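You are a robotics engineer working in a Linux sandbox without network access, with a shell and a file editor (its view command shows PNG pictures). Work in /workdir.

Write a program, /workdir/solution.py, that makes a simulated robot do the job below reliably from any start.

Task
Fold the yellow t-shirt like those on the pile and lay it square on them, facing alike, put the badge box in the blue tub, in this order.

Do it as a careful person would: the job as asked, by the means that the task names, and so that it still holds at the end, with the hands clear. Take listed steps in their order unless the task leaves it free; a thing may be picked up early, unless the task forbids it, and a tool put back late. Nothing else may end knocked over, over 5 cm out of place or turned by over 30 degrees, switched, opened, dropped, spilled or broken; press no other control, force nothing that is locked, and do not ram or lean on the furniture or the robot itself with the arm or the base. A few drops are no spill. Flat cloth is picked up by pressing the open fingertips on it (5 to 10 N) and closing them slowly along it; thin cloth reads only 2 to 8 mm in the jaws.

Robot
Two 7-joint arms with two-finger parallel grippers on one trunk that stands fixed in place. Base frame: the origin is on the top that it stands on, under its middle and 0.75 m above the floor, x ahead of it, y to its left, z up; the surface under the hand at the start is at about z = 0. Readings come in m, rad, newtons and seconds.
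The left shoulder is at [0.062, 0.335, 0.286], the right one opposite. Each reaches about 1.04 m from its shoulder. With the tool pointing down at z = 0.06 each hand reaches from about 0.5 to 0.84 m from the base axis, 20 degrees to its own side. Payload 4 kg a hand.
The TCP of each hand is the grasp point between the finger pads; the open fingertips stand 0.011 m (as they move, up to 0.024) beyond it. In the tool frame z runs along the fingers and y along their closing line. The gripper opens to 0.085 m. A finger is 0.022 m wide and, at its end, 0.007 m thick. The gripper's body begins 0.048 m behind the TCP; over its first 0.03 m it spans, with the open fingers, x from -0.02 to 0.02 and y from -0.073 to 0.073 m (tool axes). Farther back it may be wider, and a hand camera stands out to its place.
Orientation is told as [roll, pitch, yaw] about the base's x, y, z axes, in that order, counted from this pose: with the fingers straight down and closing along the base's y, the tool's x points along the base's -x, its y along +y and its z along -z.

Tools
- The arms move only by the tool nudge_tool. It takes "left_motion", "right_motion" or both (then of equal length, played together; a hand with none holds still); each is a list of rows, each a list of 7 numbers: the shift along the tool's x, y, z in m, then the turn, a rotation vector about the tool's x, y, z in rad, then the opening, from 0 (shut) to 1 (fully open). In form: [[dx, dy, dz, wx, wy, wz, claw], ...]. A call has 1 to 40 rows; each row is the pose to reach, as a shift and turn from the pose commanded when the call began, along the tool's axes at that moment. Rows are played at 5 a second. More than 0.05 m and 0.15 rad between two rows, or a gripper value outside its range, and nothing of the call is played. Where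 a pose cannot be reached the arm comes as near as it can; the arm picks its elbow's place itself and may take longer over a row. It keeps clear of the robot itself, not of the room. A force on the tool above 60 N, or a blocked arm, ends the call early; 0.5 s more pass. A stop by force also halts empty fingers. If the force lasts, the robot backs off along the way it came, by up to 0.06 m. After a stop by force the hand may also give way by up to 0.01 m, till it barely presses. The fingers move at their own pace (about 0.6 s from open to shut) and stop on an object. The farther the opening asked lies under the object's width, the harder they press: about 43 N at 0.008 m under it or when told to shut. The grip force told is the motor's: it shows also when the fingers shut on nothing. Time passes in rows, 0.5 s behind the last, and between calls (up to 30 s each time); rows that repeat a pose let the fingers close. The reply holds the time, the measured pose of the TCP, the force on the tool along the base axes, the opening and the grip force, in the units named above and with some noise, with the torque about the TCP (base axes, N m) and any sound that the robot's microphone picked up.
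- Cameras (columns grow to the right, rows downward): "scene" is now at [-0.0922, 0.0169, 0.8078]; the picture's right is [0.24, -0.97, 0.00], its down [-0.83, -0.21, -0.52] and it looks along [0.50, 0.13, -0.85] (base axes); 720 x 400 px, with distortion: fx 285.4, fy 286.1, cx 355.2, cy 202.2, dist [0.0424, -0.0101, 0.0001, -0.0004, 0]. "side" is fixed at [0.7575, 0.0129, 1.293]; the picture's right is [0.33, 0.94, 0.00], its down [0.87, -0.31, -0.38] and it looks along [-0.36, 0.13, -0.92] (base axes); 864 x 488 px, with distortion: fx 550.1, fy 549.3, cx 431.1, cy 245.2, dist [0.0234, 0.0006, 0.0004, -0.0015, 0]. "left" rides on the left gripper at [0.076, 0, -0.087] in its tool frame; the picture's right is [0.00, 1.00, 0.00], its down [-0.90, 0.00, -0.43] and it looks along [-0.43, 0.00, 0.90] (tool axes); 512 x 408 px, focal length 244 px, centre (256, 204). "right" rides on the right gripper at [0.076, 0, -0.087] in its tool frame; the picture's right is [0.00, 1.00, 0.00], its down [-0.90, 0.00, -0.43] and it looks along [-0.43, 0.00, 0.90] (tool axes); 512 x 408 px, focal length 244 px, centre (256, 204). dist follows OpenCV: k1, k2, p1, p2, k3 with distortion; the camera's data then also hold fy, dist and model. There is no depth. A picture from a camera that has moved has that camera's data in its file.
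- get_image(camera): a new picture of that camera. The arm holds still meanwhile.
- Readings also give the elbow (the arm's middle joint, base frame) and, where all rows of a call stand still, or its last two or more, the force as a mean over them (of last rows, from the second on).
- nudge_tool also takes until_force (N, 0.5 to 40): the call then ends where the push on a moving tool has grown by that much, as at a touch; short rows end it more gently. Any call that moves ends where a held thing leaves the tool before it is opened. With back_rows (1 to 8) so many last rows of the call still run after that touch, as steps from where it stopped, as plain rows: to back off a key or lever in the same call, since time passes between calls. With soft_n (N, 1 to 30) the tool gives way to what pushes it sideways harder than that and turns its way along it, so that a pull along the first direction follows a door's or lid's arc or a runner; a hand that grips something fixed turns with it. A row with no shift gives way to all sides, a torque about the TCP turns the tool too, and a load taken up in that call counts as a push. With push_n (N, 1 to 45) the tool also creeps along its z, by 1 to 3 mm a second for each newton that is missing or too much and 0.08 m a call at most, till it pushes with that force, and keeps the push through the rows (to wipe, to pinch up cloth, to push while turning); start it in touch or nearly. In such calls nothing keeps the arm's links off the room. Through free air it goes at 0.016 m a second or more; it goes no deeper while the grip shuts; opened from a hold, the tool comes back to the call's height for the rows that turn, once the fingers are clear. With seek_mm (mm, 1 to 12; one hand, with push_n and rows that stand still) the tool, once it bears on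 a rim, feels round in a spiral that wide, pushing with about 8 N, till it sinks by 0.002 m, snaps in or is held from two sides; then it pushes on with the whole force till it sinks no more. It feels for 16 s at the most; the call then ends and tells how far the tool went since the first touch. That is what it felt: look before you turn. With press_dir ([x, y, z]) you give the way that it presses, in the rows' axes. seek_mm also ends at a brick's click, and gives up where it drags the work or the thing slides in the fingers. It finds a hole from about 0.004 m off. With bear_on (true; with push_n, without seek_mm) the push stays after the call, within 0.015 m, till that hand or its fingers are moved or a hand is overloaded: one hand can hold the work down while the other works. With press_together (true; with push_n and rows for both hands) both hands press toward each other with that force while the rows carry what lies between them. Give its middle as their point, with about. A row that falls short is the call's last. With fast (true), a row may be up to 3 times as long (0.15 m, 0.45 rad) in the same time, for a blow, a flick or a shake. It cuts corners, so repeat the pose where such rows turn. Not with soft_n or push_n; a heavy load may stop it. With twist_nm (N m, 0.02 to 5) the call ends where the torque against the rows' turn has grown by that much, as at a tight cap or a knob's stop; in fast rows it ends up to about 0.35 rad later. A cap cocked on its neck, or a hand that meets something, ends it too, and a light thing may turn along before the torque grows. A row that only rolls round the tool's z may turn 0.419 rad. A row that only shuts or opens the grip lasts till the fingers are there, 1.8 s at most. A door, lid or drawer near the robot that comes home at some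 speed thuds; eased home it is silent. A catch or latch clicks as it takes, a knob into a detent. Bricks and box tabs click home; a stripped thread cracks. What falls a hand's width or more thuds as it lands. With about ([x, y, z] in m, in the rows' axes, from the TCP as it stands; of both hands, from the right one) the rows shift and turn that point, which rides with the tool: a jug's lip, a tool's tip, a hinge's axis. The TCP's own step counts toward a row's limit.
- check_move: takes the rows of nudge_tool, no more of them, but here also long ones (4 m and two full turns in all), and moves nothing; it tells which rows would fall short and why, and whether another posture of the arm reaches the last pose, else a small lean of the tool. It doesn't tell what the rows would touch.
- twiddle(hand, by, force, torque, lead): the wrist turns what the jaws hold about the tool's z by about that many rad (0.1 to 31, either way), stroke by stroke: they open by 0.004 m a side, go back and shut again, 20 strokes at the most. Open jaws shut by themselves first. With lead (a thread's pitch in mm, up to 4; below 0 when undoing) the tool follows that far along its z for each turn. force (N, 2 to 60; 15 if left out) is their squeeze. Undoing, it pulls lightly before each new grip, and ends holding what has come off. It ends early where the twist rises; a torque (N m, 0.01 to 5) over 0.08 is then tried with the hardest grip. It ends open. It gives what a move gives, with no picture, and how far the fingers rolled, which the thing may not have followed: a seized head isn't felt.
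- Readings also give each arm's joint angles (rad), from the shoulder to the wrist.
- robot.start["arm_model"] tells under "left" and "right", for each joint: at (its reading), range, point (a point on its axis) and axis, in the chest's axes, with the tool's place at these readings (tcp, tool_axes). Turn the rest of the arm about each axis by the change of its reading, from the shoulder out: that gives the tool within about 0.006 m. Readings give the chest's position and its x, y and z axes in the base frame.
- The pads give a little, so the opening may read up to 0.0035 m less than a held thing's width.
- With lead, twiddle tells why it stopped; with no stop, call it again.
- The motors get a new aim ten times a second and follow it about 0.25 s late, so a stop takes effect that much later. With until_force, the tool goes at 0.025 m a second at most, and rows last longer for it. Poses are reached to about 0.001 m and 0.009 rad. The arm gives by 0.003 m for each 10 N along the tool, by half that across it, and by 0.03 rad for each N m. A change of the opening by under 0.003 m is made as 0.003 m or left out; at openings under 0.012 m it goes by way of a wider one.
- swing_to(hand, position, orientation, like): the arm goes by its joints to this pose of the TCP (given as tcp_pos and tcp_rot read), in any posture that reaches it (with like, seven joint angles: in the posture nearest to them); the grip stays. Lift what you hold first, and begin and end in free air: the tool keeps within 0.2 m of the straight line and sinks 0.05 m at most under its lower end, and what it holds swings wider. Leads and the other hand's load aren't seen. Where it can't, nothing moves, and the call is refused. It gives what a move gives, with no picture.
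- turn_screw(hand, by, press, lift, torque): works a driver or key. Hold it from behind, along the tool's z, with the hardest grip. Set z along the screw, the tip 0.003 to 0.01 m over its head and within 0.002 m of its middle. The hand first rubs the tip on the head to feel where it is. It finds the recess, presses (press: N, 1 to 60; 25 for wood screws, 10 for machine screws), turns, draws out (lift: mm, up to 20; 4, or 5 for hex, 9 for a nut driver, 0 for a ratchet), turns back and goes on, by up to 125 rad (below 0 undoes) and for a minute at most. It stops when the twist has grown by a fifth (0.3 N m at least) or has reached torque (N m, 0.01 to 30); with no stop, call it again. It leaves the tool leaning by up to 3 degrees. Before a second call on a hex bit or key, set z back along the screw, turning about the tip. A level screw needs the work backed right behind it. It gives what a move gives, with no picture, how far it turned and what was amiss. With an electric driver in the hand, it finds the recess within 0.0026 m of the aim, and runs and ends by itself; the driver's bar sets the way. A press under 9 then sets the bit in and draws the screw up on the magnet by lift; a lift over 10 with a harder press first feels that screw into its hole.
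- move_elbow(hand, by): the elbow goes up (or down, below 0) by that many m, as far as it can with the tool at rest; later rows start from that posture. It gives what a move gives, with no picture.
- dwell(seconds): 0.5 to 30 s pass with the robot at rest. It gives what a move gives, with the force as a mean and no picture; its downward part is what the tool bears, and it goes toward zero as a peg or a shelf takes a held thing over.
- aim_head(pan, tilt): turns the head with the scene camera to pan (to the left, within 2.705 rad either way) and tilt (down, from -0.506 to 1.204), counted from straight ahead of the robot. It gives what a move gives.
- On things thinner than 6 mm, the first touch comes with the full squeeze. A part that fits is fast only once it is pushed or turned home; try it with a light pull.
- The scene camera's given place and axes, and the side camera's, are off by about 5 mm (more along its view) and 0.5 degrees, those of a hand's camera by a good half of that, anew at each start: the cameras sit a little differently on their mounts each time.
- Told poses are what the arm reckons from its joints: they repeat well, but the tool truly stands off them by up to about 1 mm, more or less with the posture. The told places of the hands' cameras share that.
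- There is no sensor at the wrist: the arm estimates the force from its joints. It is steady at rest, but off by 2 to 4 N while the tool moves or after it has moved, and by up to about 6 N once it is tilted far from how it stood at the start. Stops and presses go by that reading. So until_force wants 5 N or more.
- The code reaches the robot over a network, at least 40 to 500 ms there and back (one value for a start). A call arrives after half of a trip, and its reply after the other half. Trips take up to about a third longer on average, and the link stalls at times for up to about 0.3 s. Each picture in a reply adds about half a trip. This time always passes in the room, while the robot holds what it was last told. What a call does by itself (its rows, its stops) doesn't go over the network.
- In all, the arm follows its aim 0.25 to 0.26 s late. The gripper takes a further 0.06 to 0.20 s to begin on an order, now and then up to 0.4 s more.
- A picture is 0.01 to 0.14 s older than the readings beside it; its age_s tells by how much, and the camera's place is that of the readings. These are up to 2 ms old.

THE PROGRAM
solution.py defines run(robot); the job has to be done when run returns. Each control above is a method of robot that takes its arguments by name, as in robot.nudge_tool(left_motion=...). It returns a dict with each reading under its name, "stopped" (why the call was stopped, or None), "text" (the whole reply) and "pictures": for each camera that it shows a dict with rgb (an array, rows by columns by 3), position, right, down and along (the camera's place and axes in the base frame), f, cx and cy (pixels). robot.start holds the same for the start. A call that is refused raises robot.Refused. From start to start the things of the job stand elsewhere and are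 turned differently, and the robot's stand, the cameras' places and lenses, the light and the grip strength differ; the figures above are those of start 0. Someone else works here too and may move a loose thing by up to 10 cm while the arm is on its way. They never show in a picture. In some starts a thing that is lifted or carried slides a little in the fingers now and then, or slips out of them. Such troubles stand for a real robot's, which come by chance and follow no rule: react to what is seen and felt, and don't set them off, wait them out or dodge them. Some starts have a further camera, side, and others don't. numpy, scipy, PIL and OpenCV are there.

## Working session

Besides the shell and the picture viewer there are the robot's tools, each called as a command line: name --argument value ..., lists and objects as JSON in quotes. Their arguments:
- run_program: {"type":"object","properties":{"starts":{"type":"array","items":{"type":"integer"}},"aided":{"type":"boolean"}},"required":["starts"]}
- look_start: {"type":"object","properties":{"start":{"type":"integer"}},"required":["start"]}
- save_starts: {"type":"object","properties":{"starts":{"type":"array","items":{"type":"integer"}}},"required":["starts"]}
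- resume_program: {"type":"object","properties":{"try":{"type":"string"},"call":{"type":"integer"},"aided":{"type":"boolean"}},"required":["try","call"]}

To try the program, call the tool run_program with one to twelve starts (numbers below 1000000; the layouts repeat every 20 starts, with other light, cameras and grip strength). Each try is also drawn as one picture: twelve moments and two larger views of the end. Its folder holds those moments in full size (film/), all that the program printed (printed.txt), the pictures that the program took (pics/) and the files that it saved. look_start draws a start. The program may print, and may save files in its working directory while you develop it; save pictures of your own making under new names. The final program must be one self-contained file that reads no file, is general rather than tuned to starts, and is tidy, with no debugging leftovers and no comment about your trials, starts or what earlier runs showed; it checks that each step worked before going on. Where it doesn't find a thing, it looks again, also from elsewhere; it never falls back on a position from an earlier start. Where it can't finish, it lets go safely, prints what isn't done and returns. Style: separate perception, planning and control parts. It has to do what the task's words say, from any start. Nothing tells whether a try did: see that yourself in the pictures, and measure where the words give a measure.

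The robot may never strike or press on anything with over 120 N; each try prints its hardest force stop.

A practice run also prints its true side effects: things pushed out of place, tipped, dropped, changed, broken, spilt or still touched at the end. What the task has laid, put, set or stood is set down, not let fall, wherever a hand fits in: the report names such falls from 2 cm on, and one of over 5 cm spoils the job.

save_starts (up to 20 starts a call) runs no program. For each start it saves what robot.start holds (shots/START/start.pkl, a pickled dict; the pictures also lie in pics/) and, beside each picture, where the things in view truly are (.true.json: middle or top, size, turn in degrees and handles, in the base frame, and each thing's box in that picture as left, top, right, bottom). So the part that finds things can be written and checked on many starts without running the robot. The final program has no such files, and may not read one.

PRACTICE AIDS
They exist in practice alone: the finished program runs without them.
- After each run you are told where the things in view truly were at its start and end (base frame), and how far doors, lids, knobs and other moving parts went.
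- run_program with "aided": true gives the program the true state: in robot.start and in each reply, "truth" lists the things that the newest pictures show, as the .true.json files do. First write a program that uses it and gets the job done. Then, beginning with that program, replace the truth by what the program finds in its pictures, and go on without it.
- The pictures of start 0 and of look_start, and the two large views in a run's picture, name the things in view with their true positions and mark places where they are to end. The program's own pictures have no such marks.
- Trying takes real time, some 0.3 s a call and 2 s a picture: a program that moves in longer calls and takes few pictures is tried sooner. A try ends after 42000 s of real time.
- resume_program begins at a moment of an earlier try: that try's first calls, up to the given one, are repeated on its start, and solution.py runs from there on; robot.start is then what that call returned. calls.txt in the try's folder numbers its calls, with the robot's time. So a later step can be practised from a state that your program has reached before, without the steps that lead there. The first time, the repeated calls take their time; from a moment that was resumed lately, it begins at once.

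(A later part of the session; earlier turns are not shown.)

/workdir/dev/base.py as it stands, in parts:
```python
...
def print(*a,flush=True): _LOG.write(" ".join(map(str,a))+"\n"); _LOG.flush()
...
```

```bash
cd /workdir; cat dev/e2.py; cat dev/kin.py; cat dev/mock.py; cat dev/geo.py; cat dev/mont.py
```

```text
LANE=int(os.getcwd().split('start')[-1].split('_')[0])
def hang_low(B,h):
    p=B.pic('scene'); P=B.c[h][:3]; v=P[:2]-p['position'][:2]; v/=np.linalg.norm(v); w=np.array([-v[1],v[0],0])
    a,z=np.meshgrid(np.arange(-.2,.2,.004),np.arange(P[2],-.05,-.004))
    X=np.array([P[0],P[1],0])+a[...,None]*w+z[...,None]*np.array([0,0,1.])
    m=biggest(plane_mask(p,X)); low=z[m].min() if m.any() else 0.3
    print('  hang length',P[2]-low); return P[2]-low
def find_tip(B,h,u,box=(.12,.74,-.3,.55)):
    p=B.pic(h); x,y=np.meshgrid(np.arange(box[0],box[1],.002),np.arange(box[2],box[3],.002))
    m=biggest(plane_mask(p,np.stack([x,y,x*0+.006],-1))); Q=np.stack([x[m],y[m]],1)
    d=Q@u; tip=Q[d>d.max()-.004].mean(0); near=Q[np.linalg.norm(Q-tip,axis=1)<.06].mean(0)
    v=(tip-near)/np.linalg.norm(tip-near); print('  tip',tip,v); return tip,v
def pinch(B,h,tip,v,extra={}):
    along=LANE%2; c=tip-v*(0.025 if not along else 0.018)
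    az=azim(h,c); xdir=np.degrees(np.arctan2(v[1],v[0]))+90*along
    roll=(az-xdir+90)%180-90; el=steep(h,(*c,.03),.725)
    if el<90: roll=0
    g=0.7
    B.play({h:pose(h,(*c,.09),roll,el,g=g),**extra},{h:pose(h,(*c,.024),roll,el,g=g),'step':.035})
    if LANE%4<2:
        B.play({h:B.at(h),'n':2},{h:B.at(h,g=0),'n':5},push_n=7)
    else:
        B.play({h:B.at(h,z=.0165)},{h:B.at(h,z=.0215,g=0.25),'n':2},{h:B.at(h,z=.022,g=0)})
def which(B,h):
    d=np.linalg.norm(np.array(B.truth['own_corners'])-B.c[h][:3],axis=1); print('  ',h,'dist to corners',d); return d.argmin()
def regrasp(B,h,top):
    o=OTHER[h]; s=SIDE[o]
    look=pose(o,(.40,.25+s*.2,.36),0,90,g=.7)
    park=pose(o,(.36,.55 if s>0 else -.35,.36),0,90,g=1)
    B.play({o:B.at(o,g=.8),h:B.at(h,.02),'n':2},{o:B.at(o,.12,g=1),h:B.at(h,.12)},{h:pose(h,(.47,.16,top)),o:park},{'n':1,h:pose(h,(.47,.16,top))})
    L=hang_low(B,h); B.pic('side'); which(B,h)
    T=np.array([.45,.36 if s>0 else .13]); run=min(.3,L-.12)
    B.play({h:pose(h,(*T,L+.02))},{h:pose(h,(T[0],T[1]-s*(run+.05),L-run)),o:pose(o,(T[0]-.03,T[1]+s*.05,.28),0,90,g=.7),'step':.06})
    tip,v=find_tip(B,o,np.array([0,s])); B.pic('side')
    pinch(B,o,tip,v); return L
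def run(robot):
    B=Bot(robot,DEADLINE); print('LANE',LANE,time.ctime())
    try: job(B)
    except Out: print('out of time')
def job(B):
    c=np.array(B.truth['centre']); top=B.truth['top_z']
    B.swing('right',pose('right',(c[0],c[1],.3),0,90)); B.swing('left',pose('left',(.45,.3,.35),0,90))
    if LANE<2:
        for g in ((1,.7,.35,0) if LANE==0 else (.85,.5,.15)):
            B.play({'left':pose('left',(.45,.3,.035),0,90,g=g)},{'left':pose('left',(.45,.3,.035),0,90,g=g)})
            B.play({'left':B.at('left',z=.0)},step=.003,until_force=8); print(B.call('dwell',seconds=.5)['text'])
    B.play({'left':pose('left',(.40,.62,.45),0,90,g=1)}); B.pic('left'); B.pic('right')
    z,g=[(.085,.7),(.07,.6),(.10,.8)][LANE%3]
    B.play({'right':pose('right',(c[0],c[1],z),0,90,g=g)},{'right':pose('right',(c[0],c[1],z),0,90,g=0)},step=.07)
    B.play({'right':B.at('right',z=.45)},{'right':pose('right',(.47,.16,.78))},{'right':pose('right',(.47,.16,.78))})
    L=hang_low(B,'right'); B.pic('side')
    T=np.array([.45,.38]); run=min(.25,L-.15)
    B.play({'right':pose('right',(*T,L+.02))},{'right':pose('right',(T[0],T[1]-run-.05,L-run)),'left':pose('left',(T[0]-.03,T[1]+.05,.28),0,90,g=.7),'step':.06})
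    tip,v=find_tip(B,'left',np.array([0,1.])); B.pic('side')
    pinch(B,'left',tip,v)
    # hand over: left lifts while right lets go
    B.play({'left':B.at('left',.1)},{'right':B.at('right',g=.9),'left':B.at('left',.2),'n':2},{'right':pose('right',(.38,-.3,.36),0,90,g=1),'left':pose('left',(.47,.2,1.02))},{'left':pose('left',(.47,.2,1.02))})
    L=hang_low(B,'left'); B.pic('side'); which(B,'left')
    T=np.array([.45,.13])
    B.play({'left':pose('left',(*T,L+.02))},{'left':pose('left',(T[0],T[1]+.35,L-.3)),'right':pose('right',(T[0]-.05,T[1]-.05,.28),0,90,g=.7),'step':.06})
    tip,v=find_tip(B,'right',np.array([0,-1.])); B.pic('side')
    pinch(B,'right',tip,v)
    span=L-.07
    yl=.15+span/2; yr=.15-span/2
    PL=pose('left',(.5,yl,.72),0); PR=pose('right',(.5,yr,.72),0)
    B.play({'right':B.at('right',.15),'left':pose('left',(.5,yl-.12,.72))},{'right':pose('right',(.5,yr+.1,.72))},{'left':PL,'right':PR,'step':.05},{'left':PL})
    B.call('aim_head',pan=.25,tilt=.6); B.pic('scene'); B.pic('side'); a=which(B,'left'); b=which(B,'right')
    K=np.array(B.truth['own_corners']); D=K[K[:,2].argmin()]; depth=.72-D[2]; print('lobe',D,depth)
    dy=np.clip(.25-D[1],-.3,.3)
    B.play({h:pose(h,(.58,B.c[h][1]+dy,depth+.02)) for h in H},{**{h:pose(h,(.33,B.c[h][1]+dy,depth-.22)) for h in H},'step':.05})
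    B.pic('side'); B.call('aim_head',pan=.3,tilt=.95); B.pic('scene')
    K=np.array(B.truth['own_corners']); D=K[np.where(K[:,2]<.04,K[:,0],-1).argmax()]
    h=min(H,key=lambda h:abs(B.c[h][1]-D[1])); o=OTHER[h]; s=SIDE[h]; print('free',h,'D',D)
    B.play({h:pose(h,(.36,.25+s*.1,.15),el=90 if h=='right' else 100),o:pose(o,(.36,.25-s*.3,.45))},{h:B.at(h)*0+pose(h,(.36,.25+s*.1,.15),el=90 if h=='right' else 100,g=.9)},{h:pose(h,(D[0]-.03,D[1]+s*.03,.32),0,g=.7)})
    tip,v=find_tip(B,h,np.array([1.,0])); B.pic('side')
    pinch(B,h,tip,v)
    span=.66
    PL=pose('left',(.55,.2+span/2,.85),0); PR=pose('right',(.55,.2-span/2,.85),0)
    B.play({h:B.at(h,.15)},{'left':PL,'right':PR},{'left':PL})
    B.call('aim_head',pan=.3,tilt=.55); B.pic('scene'); B.pic('side'); which(B,'left'); which(B,'right')
    B.play({'left':pose('left',(.55,.2+.38,.85)),'right':pose('right',(.55,.2-.38,.85)),'step':.02}); B.pic('scene'); B.pic('side')
import numpy as np,pickle
from scipy.spatial.transform import Rotation as Rot
def tool(az,el,roll=0.):
    """fingers point to azimuth az, el below level (degrees); roll 0: camera up / outward"""
    a,e=np.radians([az,el])
    z=np.array([np.cos(e)*np.cos(a),np.cos(e)*np.sin(a),-np.sin(e)])
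    x=np.array([np.sin(e)*np.cos(a),np.sin(e)*np.sin(a),np.cos(e)])
    return np.stack([x,np.cross(z,x),z],1)@Rot.from_rotvec([0,0,np.radians(roll)]).as_matrix()
def rod(a,t):
    K=np.array([[0,-a[2],a[1]],[a[2],0,-a[0]],[-a[1],a[0],0]]); return np.eye(3)+np.sin(t)*K+(1-np.cos(t))*K@K
class Arm:
    def __init__(s,start,h):
        m=start['arm_model'][h]; c=np.array(start['chest position'])
        s.q0=np.array(m['at']); s.rng=np.array(m['range']); s.P=np.array(m['point'])+c; s.A=np.array(m['axis']); s.A/=np.linalg.norm(s.A,axis=1)[:,None]
        s.tcp=np.array(m['tcp'])+c; s.R=np.array(m['tool_axes']).T
    def fk(s,q):
        R=np.eye(3); t=np.zeros(3); P=[];A=[]
        for i in range(7):
            P.append(R@s.P[i]+t); A.append(R@s.A[i])
            Ri=rod(s.A[i],q[i]-s.q0[i]); t=t+R@(s.P[i]-Ri@s.P[i]); R=R@Ri
        return R@s.tcp+t,R@s.R,np.array(P),np.array(A)
    def ik(s,p,R,q,it=60):
        q=q.copy()
        for k in range(it):
            x,Q,P,A=s.fk(q); e=np.r_[p-x,0.3*Rot.from_matrix(R@Q.T).as_rotvec()]
            if np.linalg.norm(e)<3e-4 and k>3: break
            J=np.vstack([np.cross(A,x-P).T,0.3*A.T])
            Ji=J.T@np.linalg.inv(J@J.T+1e-4*np.eye(6))
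            m=s.rng.mean(1); w=s.rng[:,1]-m
            g=-0.15*((q-m)/w)**7; g[2]-=0.02*q[2]
            d=Ji@e+(np.eye(7)-Ji@J)@g
            d*=min(1,0.2/np.abs(d).max()); q=np.clip(q+d,s.rng[:,0]+.03,s.rng[:,1]-.03)
        return q,np.linalg.norm(e[:3]),np.linalg.norm(e[3:])/0.3
if __name__=='__main__':
    np.set_printoptions(precision=2,suppress=True)
    st=pickle.load(open('../shots/0/start.pkl','rb'))
    for h in('left','right'):
        a=Arm(st,h); print(h,np.linalg.norm(a.P[3]-a.P[1]),np.linalg.norm(a.P[5]-a.P[3]),np.linalg.norm(a.tcp-a.P[5]))
        sh=a.P[1]
        for p,el in [((.4,.1,.02),90),((.15,.15,.02),90),((.2,.35,.02),90),((.2,.45,.02),90),((.72,0,.02),90),((.72,.3,.02),90),((.45,.15,.5),70),((.45,.15,.75),30),((.45,.15,.9),0),((.45,.15,1.),-10),((.45,.15,1.1),-30),((.2,.73,.07),90),((.56,.73,.07),90),((.65,.7,.03),90)]:
            az=np.degrees(np.arctan2(p[1]-sh[1],p[0]-sh[0]))
            q=np.array([np.radians(az)*(-1 if h=='left' else 1),.5,0,1.5,0,1,0])
            q,e,r=a.ik(np.array(p),tool(az,el),q,150); print(p,el,round(az),q,round(e,3),round(r,3))
"""kinematic stand-in for the robot: checks row limits and reach"""
import sys,pickle,numpy as np,os,json,glob,importlib.util
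from kin import Arm
from scipy.spatial.transform import Rotation as Rot
R0=np.diag([-1.,1,-1])
class Mock:
    class Refused(Exception): pass
    def __init__(s,n):
        s.start=pickle.load(open(f'/workdir/shots/{n}/start.pkl','rb')); s.start['truth']=json.load(open(f'/workdir/shots/{n}/pics/000_side.true.json'))['things']
        s.a={h:Arm(s.start,h) for h in('left','right')}; s.q={h:s.a[h].q0.copy() for h in s.a}; s.t=0
        s.cmd={h:s.a[h].fk(s.q[h])[:2] for h in s.a}
    def reply(s):
        r=dict(s.start); r['t']=round(s.t,1)
        for h in s.a:
            p,R,_,_=s.a[h].fk(s.q[h]); r[h+'_tcp_pos']=list(map(float,p.round(4))); r[h+'_tcp_rot']=list(Rot.from_matrix(R@R0).as_euler('xyz')); r[h+'_joint angles']=list(s.q[h])
        return r
    def nudge_tool(s,fast=False,**kw):
        for h in s.a:
            rows=kw.get(h+'_motion')
            if not rows: continue
            assert len(rows)<=40; p,R=s.cmd[h]; pr=np.zeros(7)
            for i,r in enumerate(np.array(rows)):
                assert np.linalg.norm(r[:3]-pr[:3])<=(.15 if fast else .05),(h,i); assert (Rot.from_rotvec(pr[3:6]).inv()*Rot.from_rotvec(r[3:6])).magnitude()<=(.45 if fast else .15),(h,i); pr=r
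                P,Q=p+R@r[:3],R@Rot.from_rotvec(r[3:6]).as_matrix()
                s.q[h],e,a=s.a[h].ik(P,Q,s.q[h])
                if e>.003 or a>.02: print('!!!! SHORT',h,i,P,round(e,3),round(a,3),s.q[h].round(2))
            s.cmd[h]=(P,Q); n=len(rows)
        s.t+=n*.2+1; return s.reply()
    def swing_to(s,hand,position,orientation,like):
        R=Rot.from_euler('xyz',orientation).as_matrix()@R0
        s.q[hand],e,a=s.a[hand].ik(np.array(position),R,np.array(like),200); s.cmd[hand]=(np.array(position),R); return s.reply()
    def get_image(s,camera): s.t+=.3; return s.reply()
    def aim_head(s,**k): s.t+=1.5; return s.reply()
    def dwell(s,seconds): s.t+=seconds; return s.reply()
import numpy as np,cv2,json,pickle
def load(path):
    p=json.load(open(path+'.json')); p['rgb']=cv2.imread(path+'.png')[...,::-1].copy(); return p
def project(p,X):
    X=np.asarray(X,float)-np.asarray(p['position'])
    z=X@np.asarray(p['along']); x=X@np.asarray(p['right'])/z; y=X@np.asarray(p['down'])/z
    if 'dist' in p:
        k1,k2,p1,p2,k3=p['dist']; r=x*x+y*y; s=1+r*(k1+r*(k2+r*k3))
        x,y=x*s+2*p1*x*y+p2*(r+2*x*x),y*s+p1*(r+2*y*y)+2*p2*x*y
    return np.stack([p['f']*x+p['cx'],p.get('fy',p['f'])*y+p['cy']],-1)
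def ortho(p,x0=-0.1,x1=0.85,y0=-0.55,y1=1.0,res=0.002,z=0):
    xs=np.arange(x1,x0,-res); ys=np.arange(y1,y0,-res)
    X,Y=np.meshgrid(xs,ys,indexing='ij')
    uv=project(p,np.stack([X,Y,X*0+z],-1)).astype(np.float32)
    im=cv2.remap(p['rgb'],uv[...,0],uv[...,1],cv2.INTER_CUBIC)[...,::-1].copy()
    for x in np.arange(np.ceil(x0*10),x1*10)/10:
        r=int((x1-x)/res); cv2.line(im,(0,r),(12,r),(0,255,0),1); cv2.putText(im,'%.1f'%x,(14,r+4),0,0.4,(0,255,0),1)
        for y in np.arange(np.ceil(y0*10),y1*10)/10: cv2.circle(im,(int((y1-y)/res),r),1,(255,0,0),-1)
    for y in np.arange(np.ceil(y0*10),y1*10)/10:
        c=int((y1-y)/res); cv2.line(im,(c,0),(c,12),(0,255,0),1); cv2.putText(im,'%.1f'%y,(c-10,24),0,0.4,(0,255,0),1)
    return im
import sys,glob,cv2,numpy as np,os
def montage(files,cols,w,out='v.png',labels=None):
    ims=[]
    for i,f in enumerate(files):
        im=cv2.imread(f) if isinstance(f,str) else f
        h=int(w*im.shape[0]/im.shape[1]); im=cv2.resize(im,(w,h),interpolation=cv2.INTER_AREA if w<im.shape[1] else cv2.INTER_CUBIC)
        lab=labels[i] if labels else (f.split('runs/')[-1].replace('/pics/',' ').replace('.png','').replace('start','s') if isinstance(f,str) else str(i))
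        cv2.putText(im,lab,(3,14),0,.5,(0,255,0),1); ims.append(im)
    h=max(i.shape[0] for i in ims); ims=[np.vstack([i,np.zeros((h-i.shape[0],w,3),np.uint8)]) for i in ims]
    while len(ims)%cols: ims.append(np.zeros_like(ims[0]))
    cv2.imwrite(out,np.vstack([np.hstack(ims[i:i+cols]) for i in range(0,len(ims),cols)]))
if __name__=='__main__':
    montage([f for a in sys.argv[3:] for f in sorted(glob.glob(a))],int(sys.argv[1]),int(sys.argv[2]))
```

View /workdir/start0/pics/000_side.png

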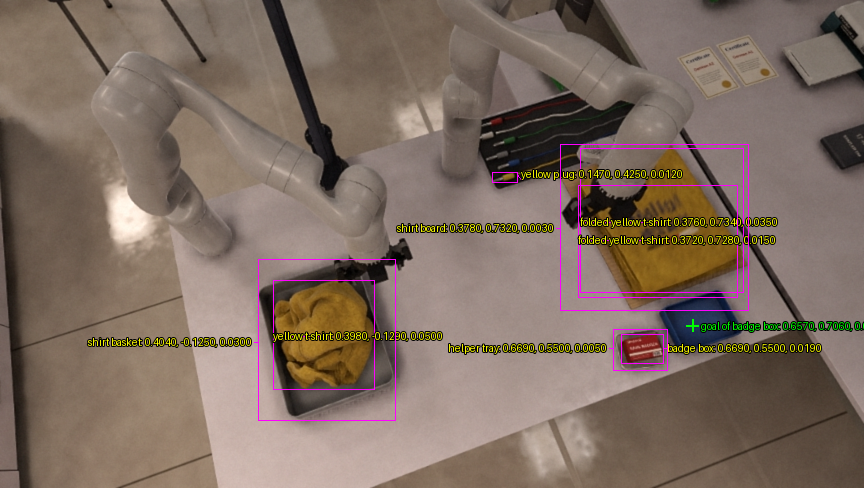

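View /workdir/start0/pics/000_scene.png

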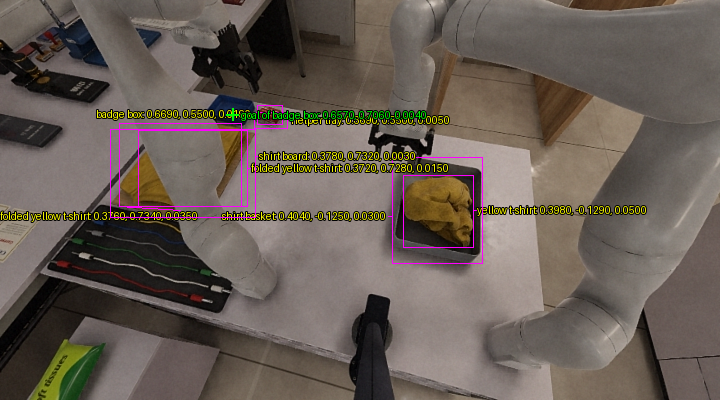

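View /workdir/dev/v.png

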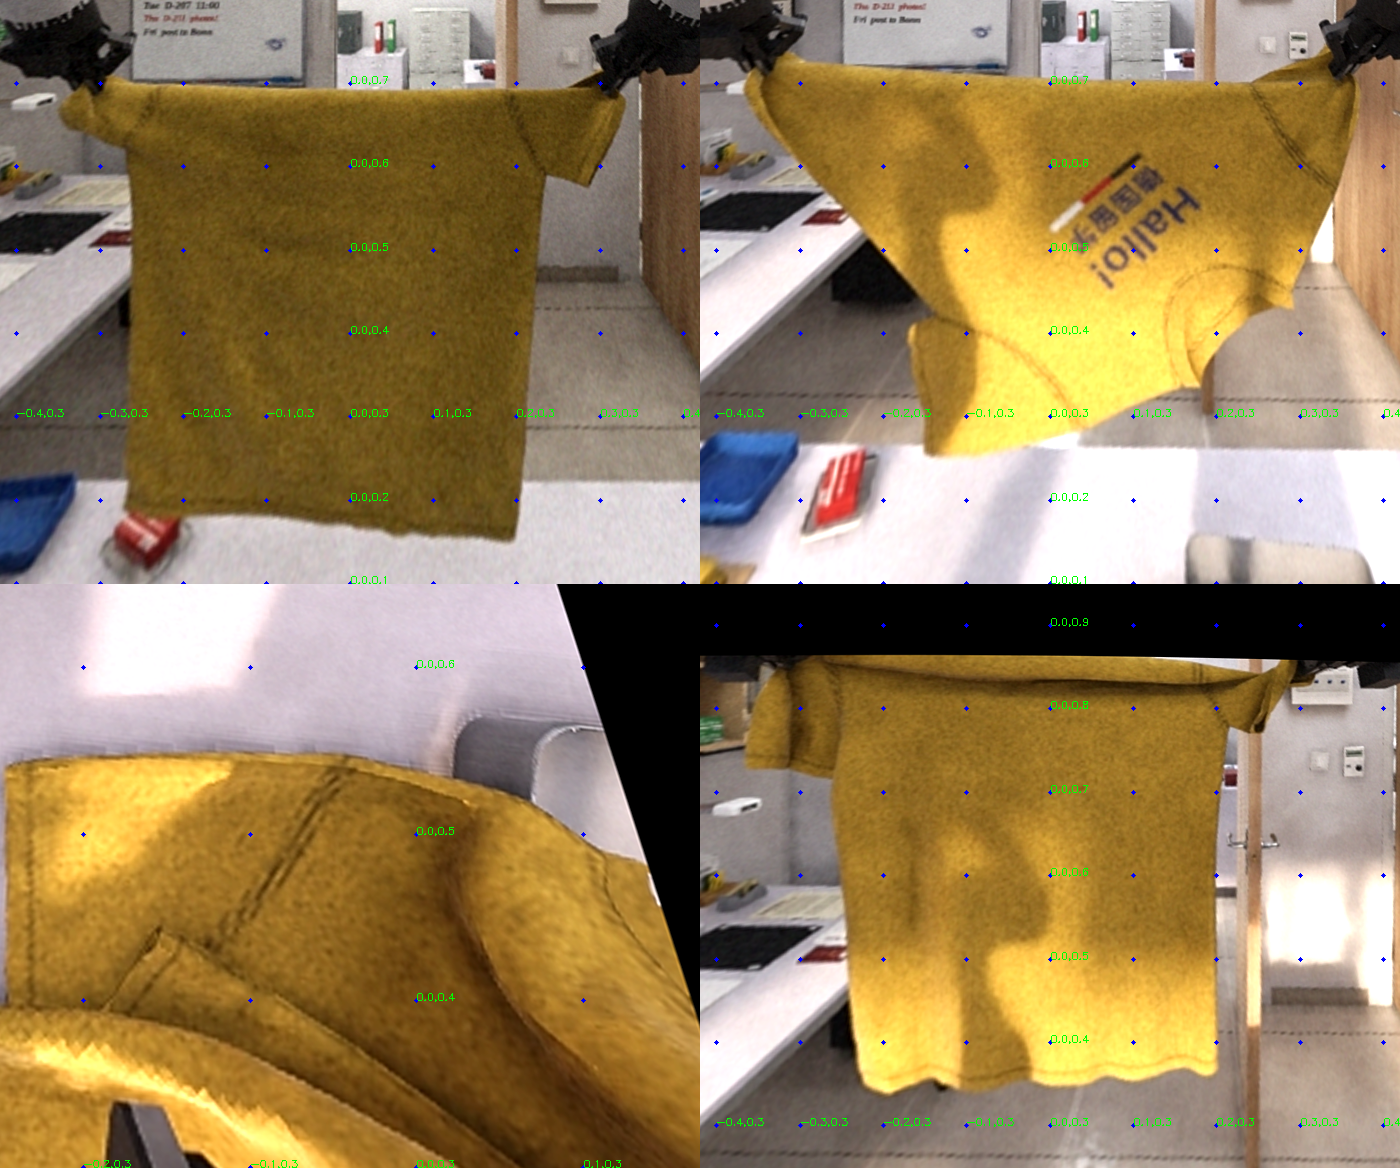

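```bash
cd /workdir; cat dev/v3.py; ls runs/004_start11 runs/004_start11/pics | head -80; cat runs/004_start11/log.txt | cut -c1-260 | grep -v "^     rows" | tail -70; cat shots/0/pics/000_side.true.json | head -c 3000
```

```text
from geo import *
import glob
def rect(f,O,U,V,u0,u1,v0,v1,res=0.0012):
    p=load(f[:-4]); u,v=np.meshgrid(np.arange(u0,u1,res),np.arange(v1,v0,-res))
    X=np.array(O)+u[...,None]*np.array(U)+v[...,None]*np.array(V)
    uv=project(p,X).astype(np.float32); im=cv2.remap(p['rgb'],uv[...,0],uv[...,1],cv2.INTER_CUBIC)[...,::-1]
    im=np.clip(im*1.4,0,255).astype(np.uint8)
    for a in np.arange(np.ceil(u0*10),u1*10)/10:
        for b in np.arange(np.ceil(v0*10),v1*10)/10:
            c=(int((a-u0)/res),int((v1-b)/res)); cv2.circle(im,c,2,(255,0,0),-1)
            if abs(a)<1e-6 or abs(b-.3)<1e-6: cv2.putText(im,'%.1f,%.1f'%(a,b),c,0,.35,(0,255,0),1)
    return im
f5=sorted(glob.glob('../runs/004_start5/pics/*_scene.png'))[3]
f11=sorted(glob.glob('../runs/004_start11/pics/*_scene.png'))
a=rect(f5,(.52,.15,0),(0,-1,0),(0,0,1),-.42,.42,.1,.8)
b=rect(f11[3],(.505,.15,0),(0,-1,0),(0,0,1),-.42,.42,.1,.8)
f=sorted(glob.glob('../runs/004_start11/pics/*_left.png'))[-1]
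c=rect(f,(0,0,.002),(0,-1,0),(1,0,0),-.25,.17,.3,.65,.0006)
d=rect(f11[5],(.575,.2,0),(0,-1,0),(0,0,1),-.42,.42,.25,.95)
h=min(x.shape[0] for x in(a,b,c,d)); w=min(x.shape[1] for x in(a,b,c,d))
cv2.imwrite('v.png',np.vstack([np.hstack([a[:h,:w],b[:h,:w]]),np.hstack([c[:h,:w],d[:h,:w]])]))
runs/004_start11:
calls.txt
film
film.png
pics
printed.txt
solution.py

runs/004_start11/pics:
000_left.json
000_left.png
000_right.json
000_right.png
000_scene.json
000_scene.png
000_side.json
000_side.png
006_left.json
006_left.png
007_right.json
007_right.png
011_scene.json
011_scene.png
012_side.json
012_side.png
014_left.json
014_left.png
015_side.json
015_side.png
021_scene.json
021_scene.png
022_side.json
022_side.png
024_right.json
024_right.png
025_side.json
025_side.png
032_scene.json
032_scene.png
033_side.json
033_side.png
035_side.json
035_side.png
037_scene.json
037_scene.png
039_left.json
039_left.png
040_side.json
040_side.png
047_scene.json
047_scene.png
048_side.json
048_side.png
050_scene.json
050_scene.png
051_side.json
051_side.png
{"time_s": 0.0, "things": [{"name": "yellow t-shirt", "centre": [0.398, -0.129, 0.05], "corners": [[0.311, -0.043, 0.073], [0.297, -0.224, 0.019], [0.493, -0.209, 0.009], [0.515, -0.082, 0.013]], "top_z": 0.145, "own_corners": [[0.357, -0.226, 0.006], [0.374, -0.195, 0.006], [0.438, -0.226, 0.035], [0.425, -0.224, 0.008]], "lies_open": 0.13, "neck": [0.42, -0.07, 0.083], "box": [273, 280, 374, 389]}, {"name": "badge box", "centre": [0.669, 0.55, 0.019], "size": [0.075, 0.05, 0.03], "yaw": 81.0, "tilt": 0, "foot_top_z": [0.004, 0.034], "box": [621, 334, 663, 363]}, {"name": "fair tub", "top": [0.657, 0.706, 0.004], "size": [0.144, 0.104], "yaw": 88.0}, {"name": "shirt basket", "centre": [0.404, -0.125, 0.03], "size": [0.24, 0.31, 0.06], "yaw":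 90.0, "tilt": 0, "foot_top_z": [0.0, 0.06], "box": [258, 259, 395, 420]}, {"name": "folded yellow t-shirt", "centre": [0.376, 0.734, 0.035], "size": [0.286, 0.372, 0.02], "yaw": 93.0, "tilt": 0, "foot_top_z": [0.026, 0.045], "box": [580, 148, 743, 292]}, {"name": "helper tray", "centre": [0.669, 0.55, 0.005], "size": [0.105, 0.085, 0.009], "yaw": 77.0, "tilt": 0, "foot_top_z": [0.0, 0.009], "box": [613, 329, 667, 370]}, {"name": "folded yellow t-shirt", "centre": [0.372, 0.728, 0.015], "size": [0.286, 0.372, 0.02], "yaw": 90.0, "tilt": 0, "foot_top_z": [0.002, 0.028], "box": [578, 185, 737, 297]}, {"name": "yellow plug", "centre": [0.147, 0.425, 0.012], "size": [0.014, 0.014, 0.07], "yaw": -91.0, "tilt": 91, "foot_top_z": [0.004, 0.019], "box": [492, 172, 517, 182]}, {"name": "shirt board", "centre": [0.378, 0.732, 0.003], "size": [0.32, 0.39, 0.006], "yaw": 91.0, "tilt": 0, "foot_top_z": [0.0, 0.006], "box": [560, 144, 748, 310]}]}cat: runs/004_start11/log.txt: No such file or directory
```

View /workdir/dev/v.png

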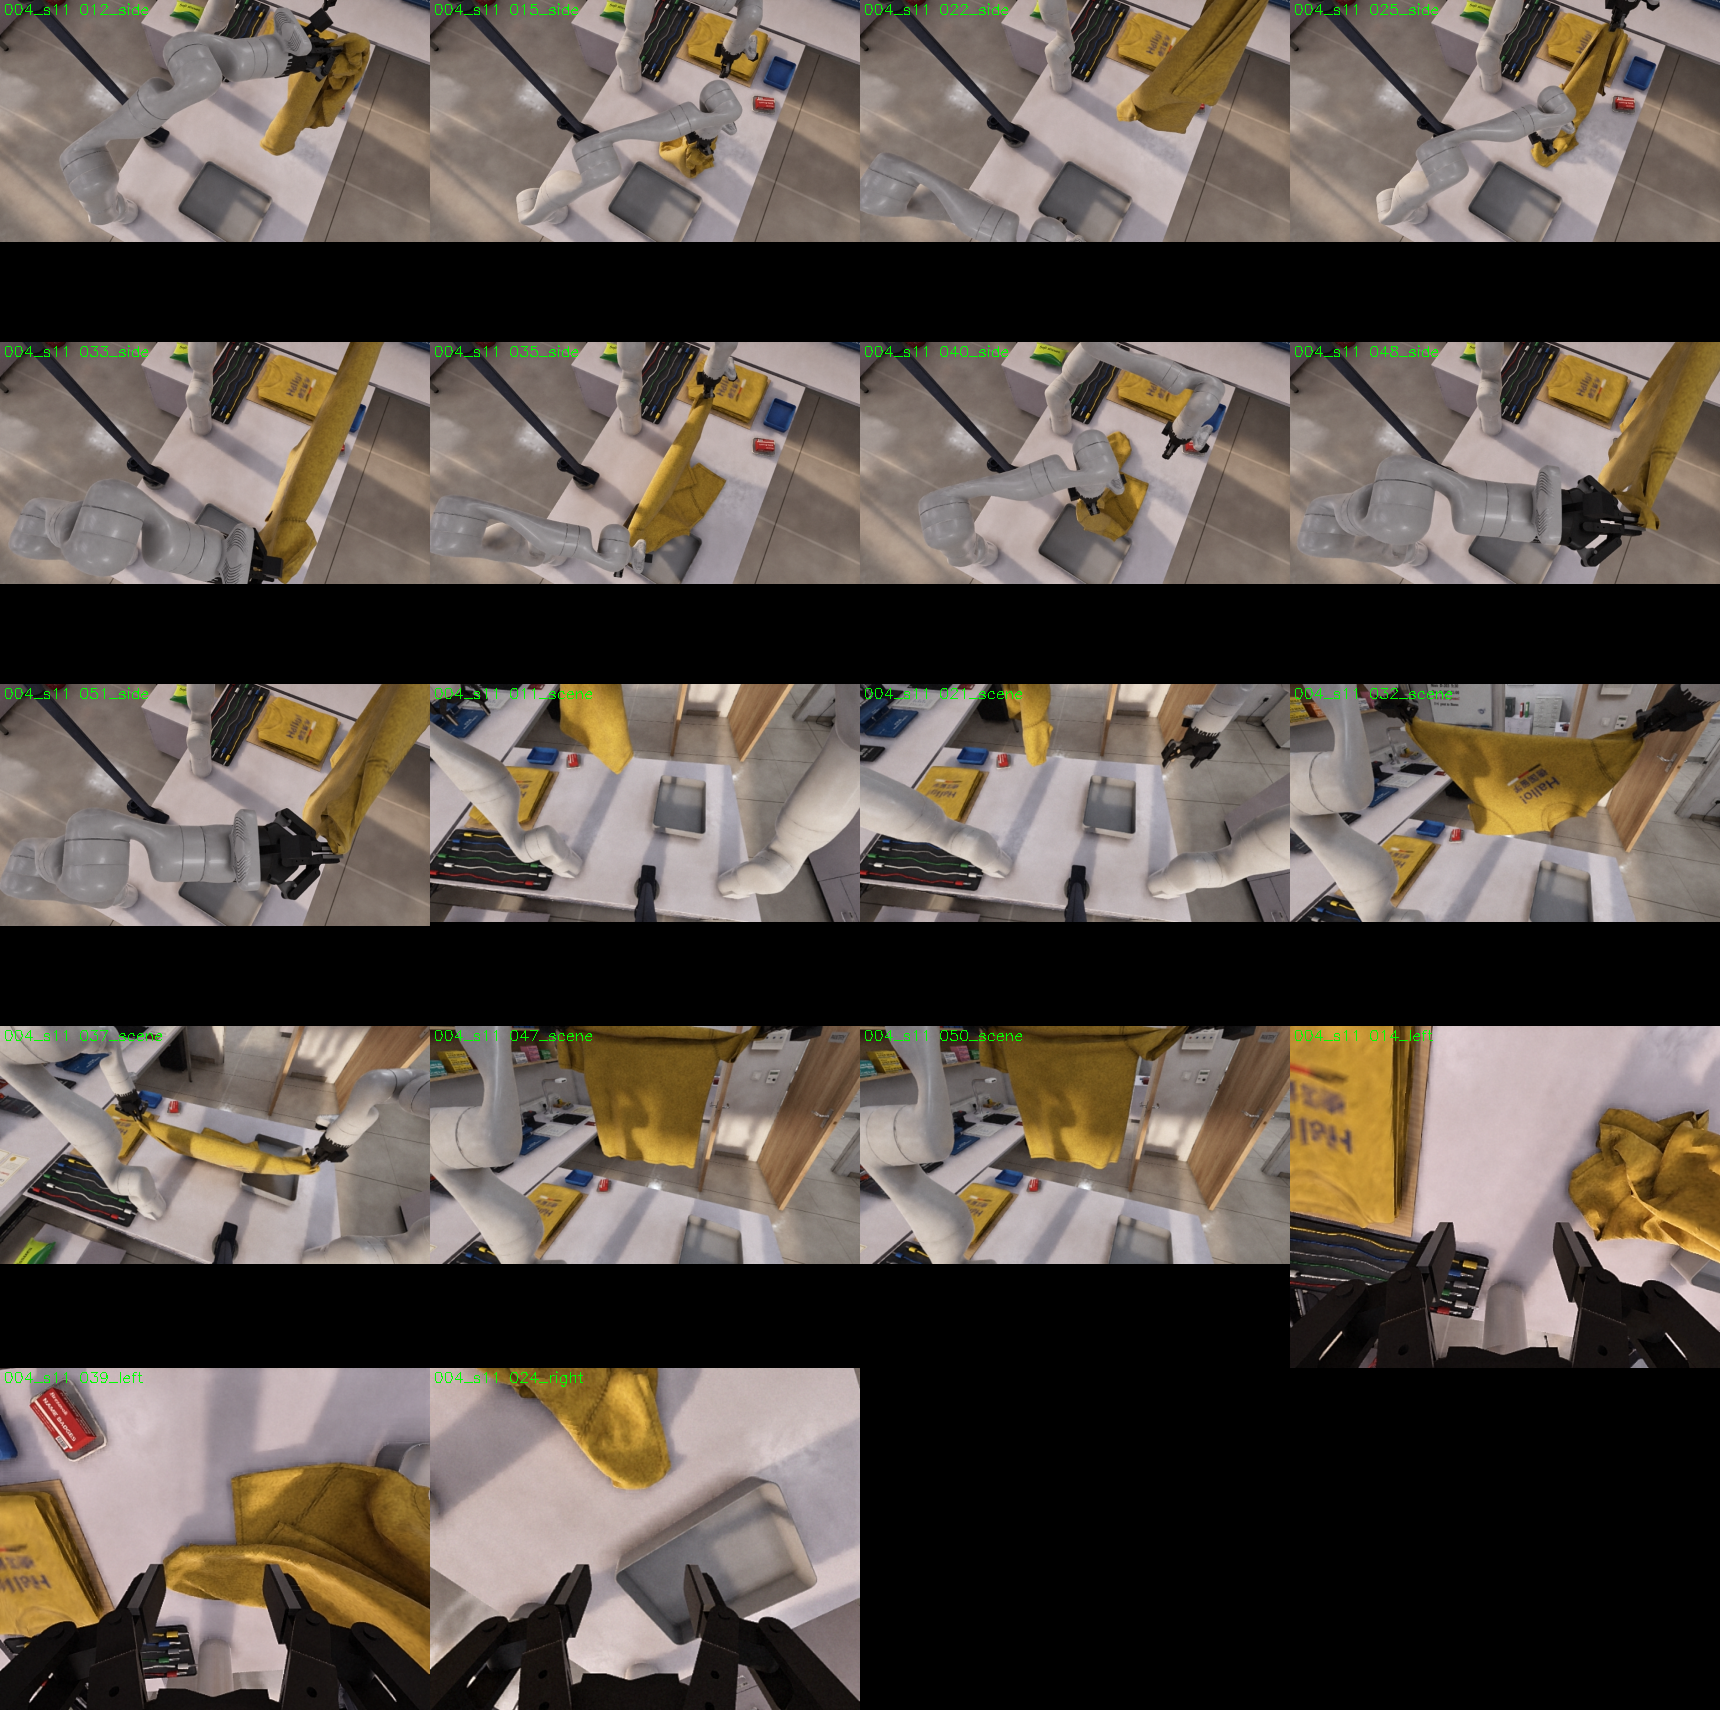

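View /workdir/dev/v.png

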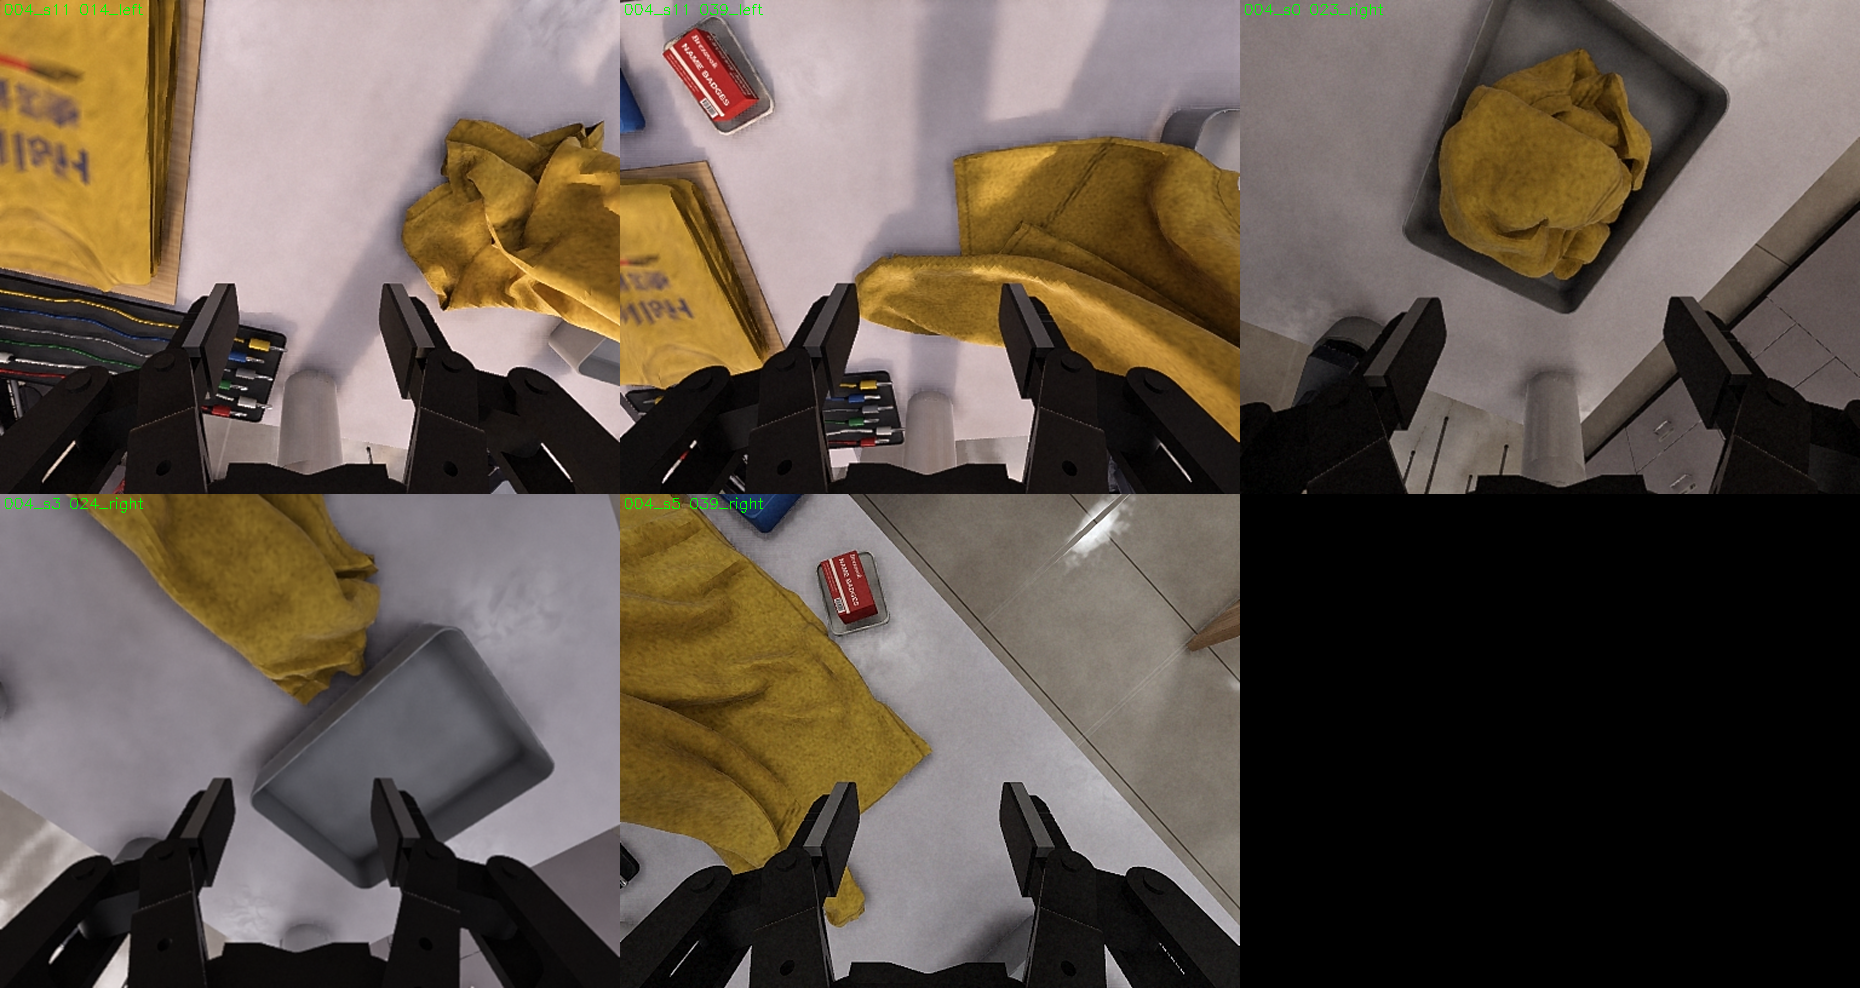

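```bash
cd /workdir/dev; cat > t1.py <<'E'
import glob,re,ast,numpy as np
np.set_printoptions(precision=3,suppress=True,linewidth=200)
D=[]
for f in sorted(glob.glob('../runs/00[34]*/printed.txt')):
    for l in open(f):
        m=re.search(r'truth (\[\[.*\]\]) neck (\[.*\]) open',l)
        if m:
            P=np.array(ast.literal_eval(m[1])+[ast.literal_eval(m[2])]); D.append(np.linalg.norm(P[:,None]-P[None],axis=2))
D=np.array(D); print(len(D))
for i in range(5):
    for j in range(i+1,5): print(i,j,np.sort(D[:,i,j])[::-1][:14])
E
python3 t1.py; grep -h "hang length" ../runs/004*/printed.txt | awk '{printf "%.2f ",$3}'
```

```text
189
0 1 [0.455 0.455 0.454 0.453 0.439 0.438 0.434 0.434 0.433 0.433 0.432 0.432 0.43  0.427]
0 2 [0.743 0.742 0.728 0.728 0.683 0.673 0.673 0.67  0.669 0.665 0.66  0.659 0.641 0.64 ]
0 3 [0.556 0.556 0.552 0.552 0.546 0.546 0.539 0.539 0.535 0.534 0.528 0.528 0.522 0.522]
0 4 [0.671 0.671 0.65  0.65  0.649 0.649 0.644 0.644 0.631 0.63  0.587 0.587 0.577 0.577]
1 2 [0.579 0.579 0.565 0.565 0.557 0.557 0.549 0.548 0.544 0.544 0.543 0.543 0.54  0.54 ]
1 3 [0.759 0.759 0.758 0.755 0.755 0.755 0.722 0.721 0.721 0.721 0.714 0.714 0.712 0.712]
1 4 [0.665 0.665 0.657 0.657 0.642 0.641 0.636 0.636 0.606 0.606 0.606 0.606 0.602 0.601]
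2 3 [0.679 0.678 0.677 0.676 0.669 0.669 0.655 0.655 0.65  0.65  0.626 0.626 0.624 0.623]
2 4 [0.376 0.376 0.353 0.353 0.353 0.353 0.352 0.35  0.348 0.347 0.347 0.346 0.342 0.342]
3 4 [0.394 0.394 0.384 0.384 0.382 0.381 0.371 0.371 0.369 0.369 0.364 0.364 0.364 0.364]
0.41 0.66 0.42 0.53 0.41 0.44 0.60 0.79 0.65 0.62 0.41 0.67 0.44 0.72 0.45 0.70 0.40 0.61 0.43 0.64 0.65 0.25 0.42 0.68 
```

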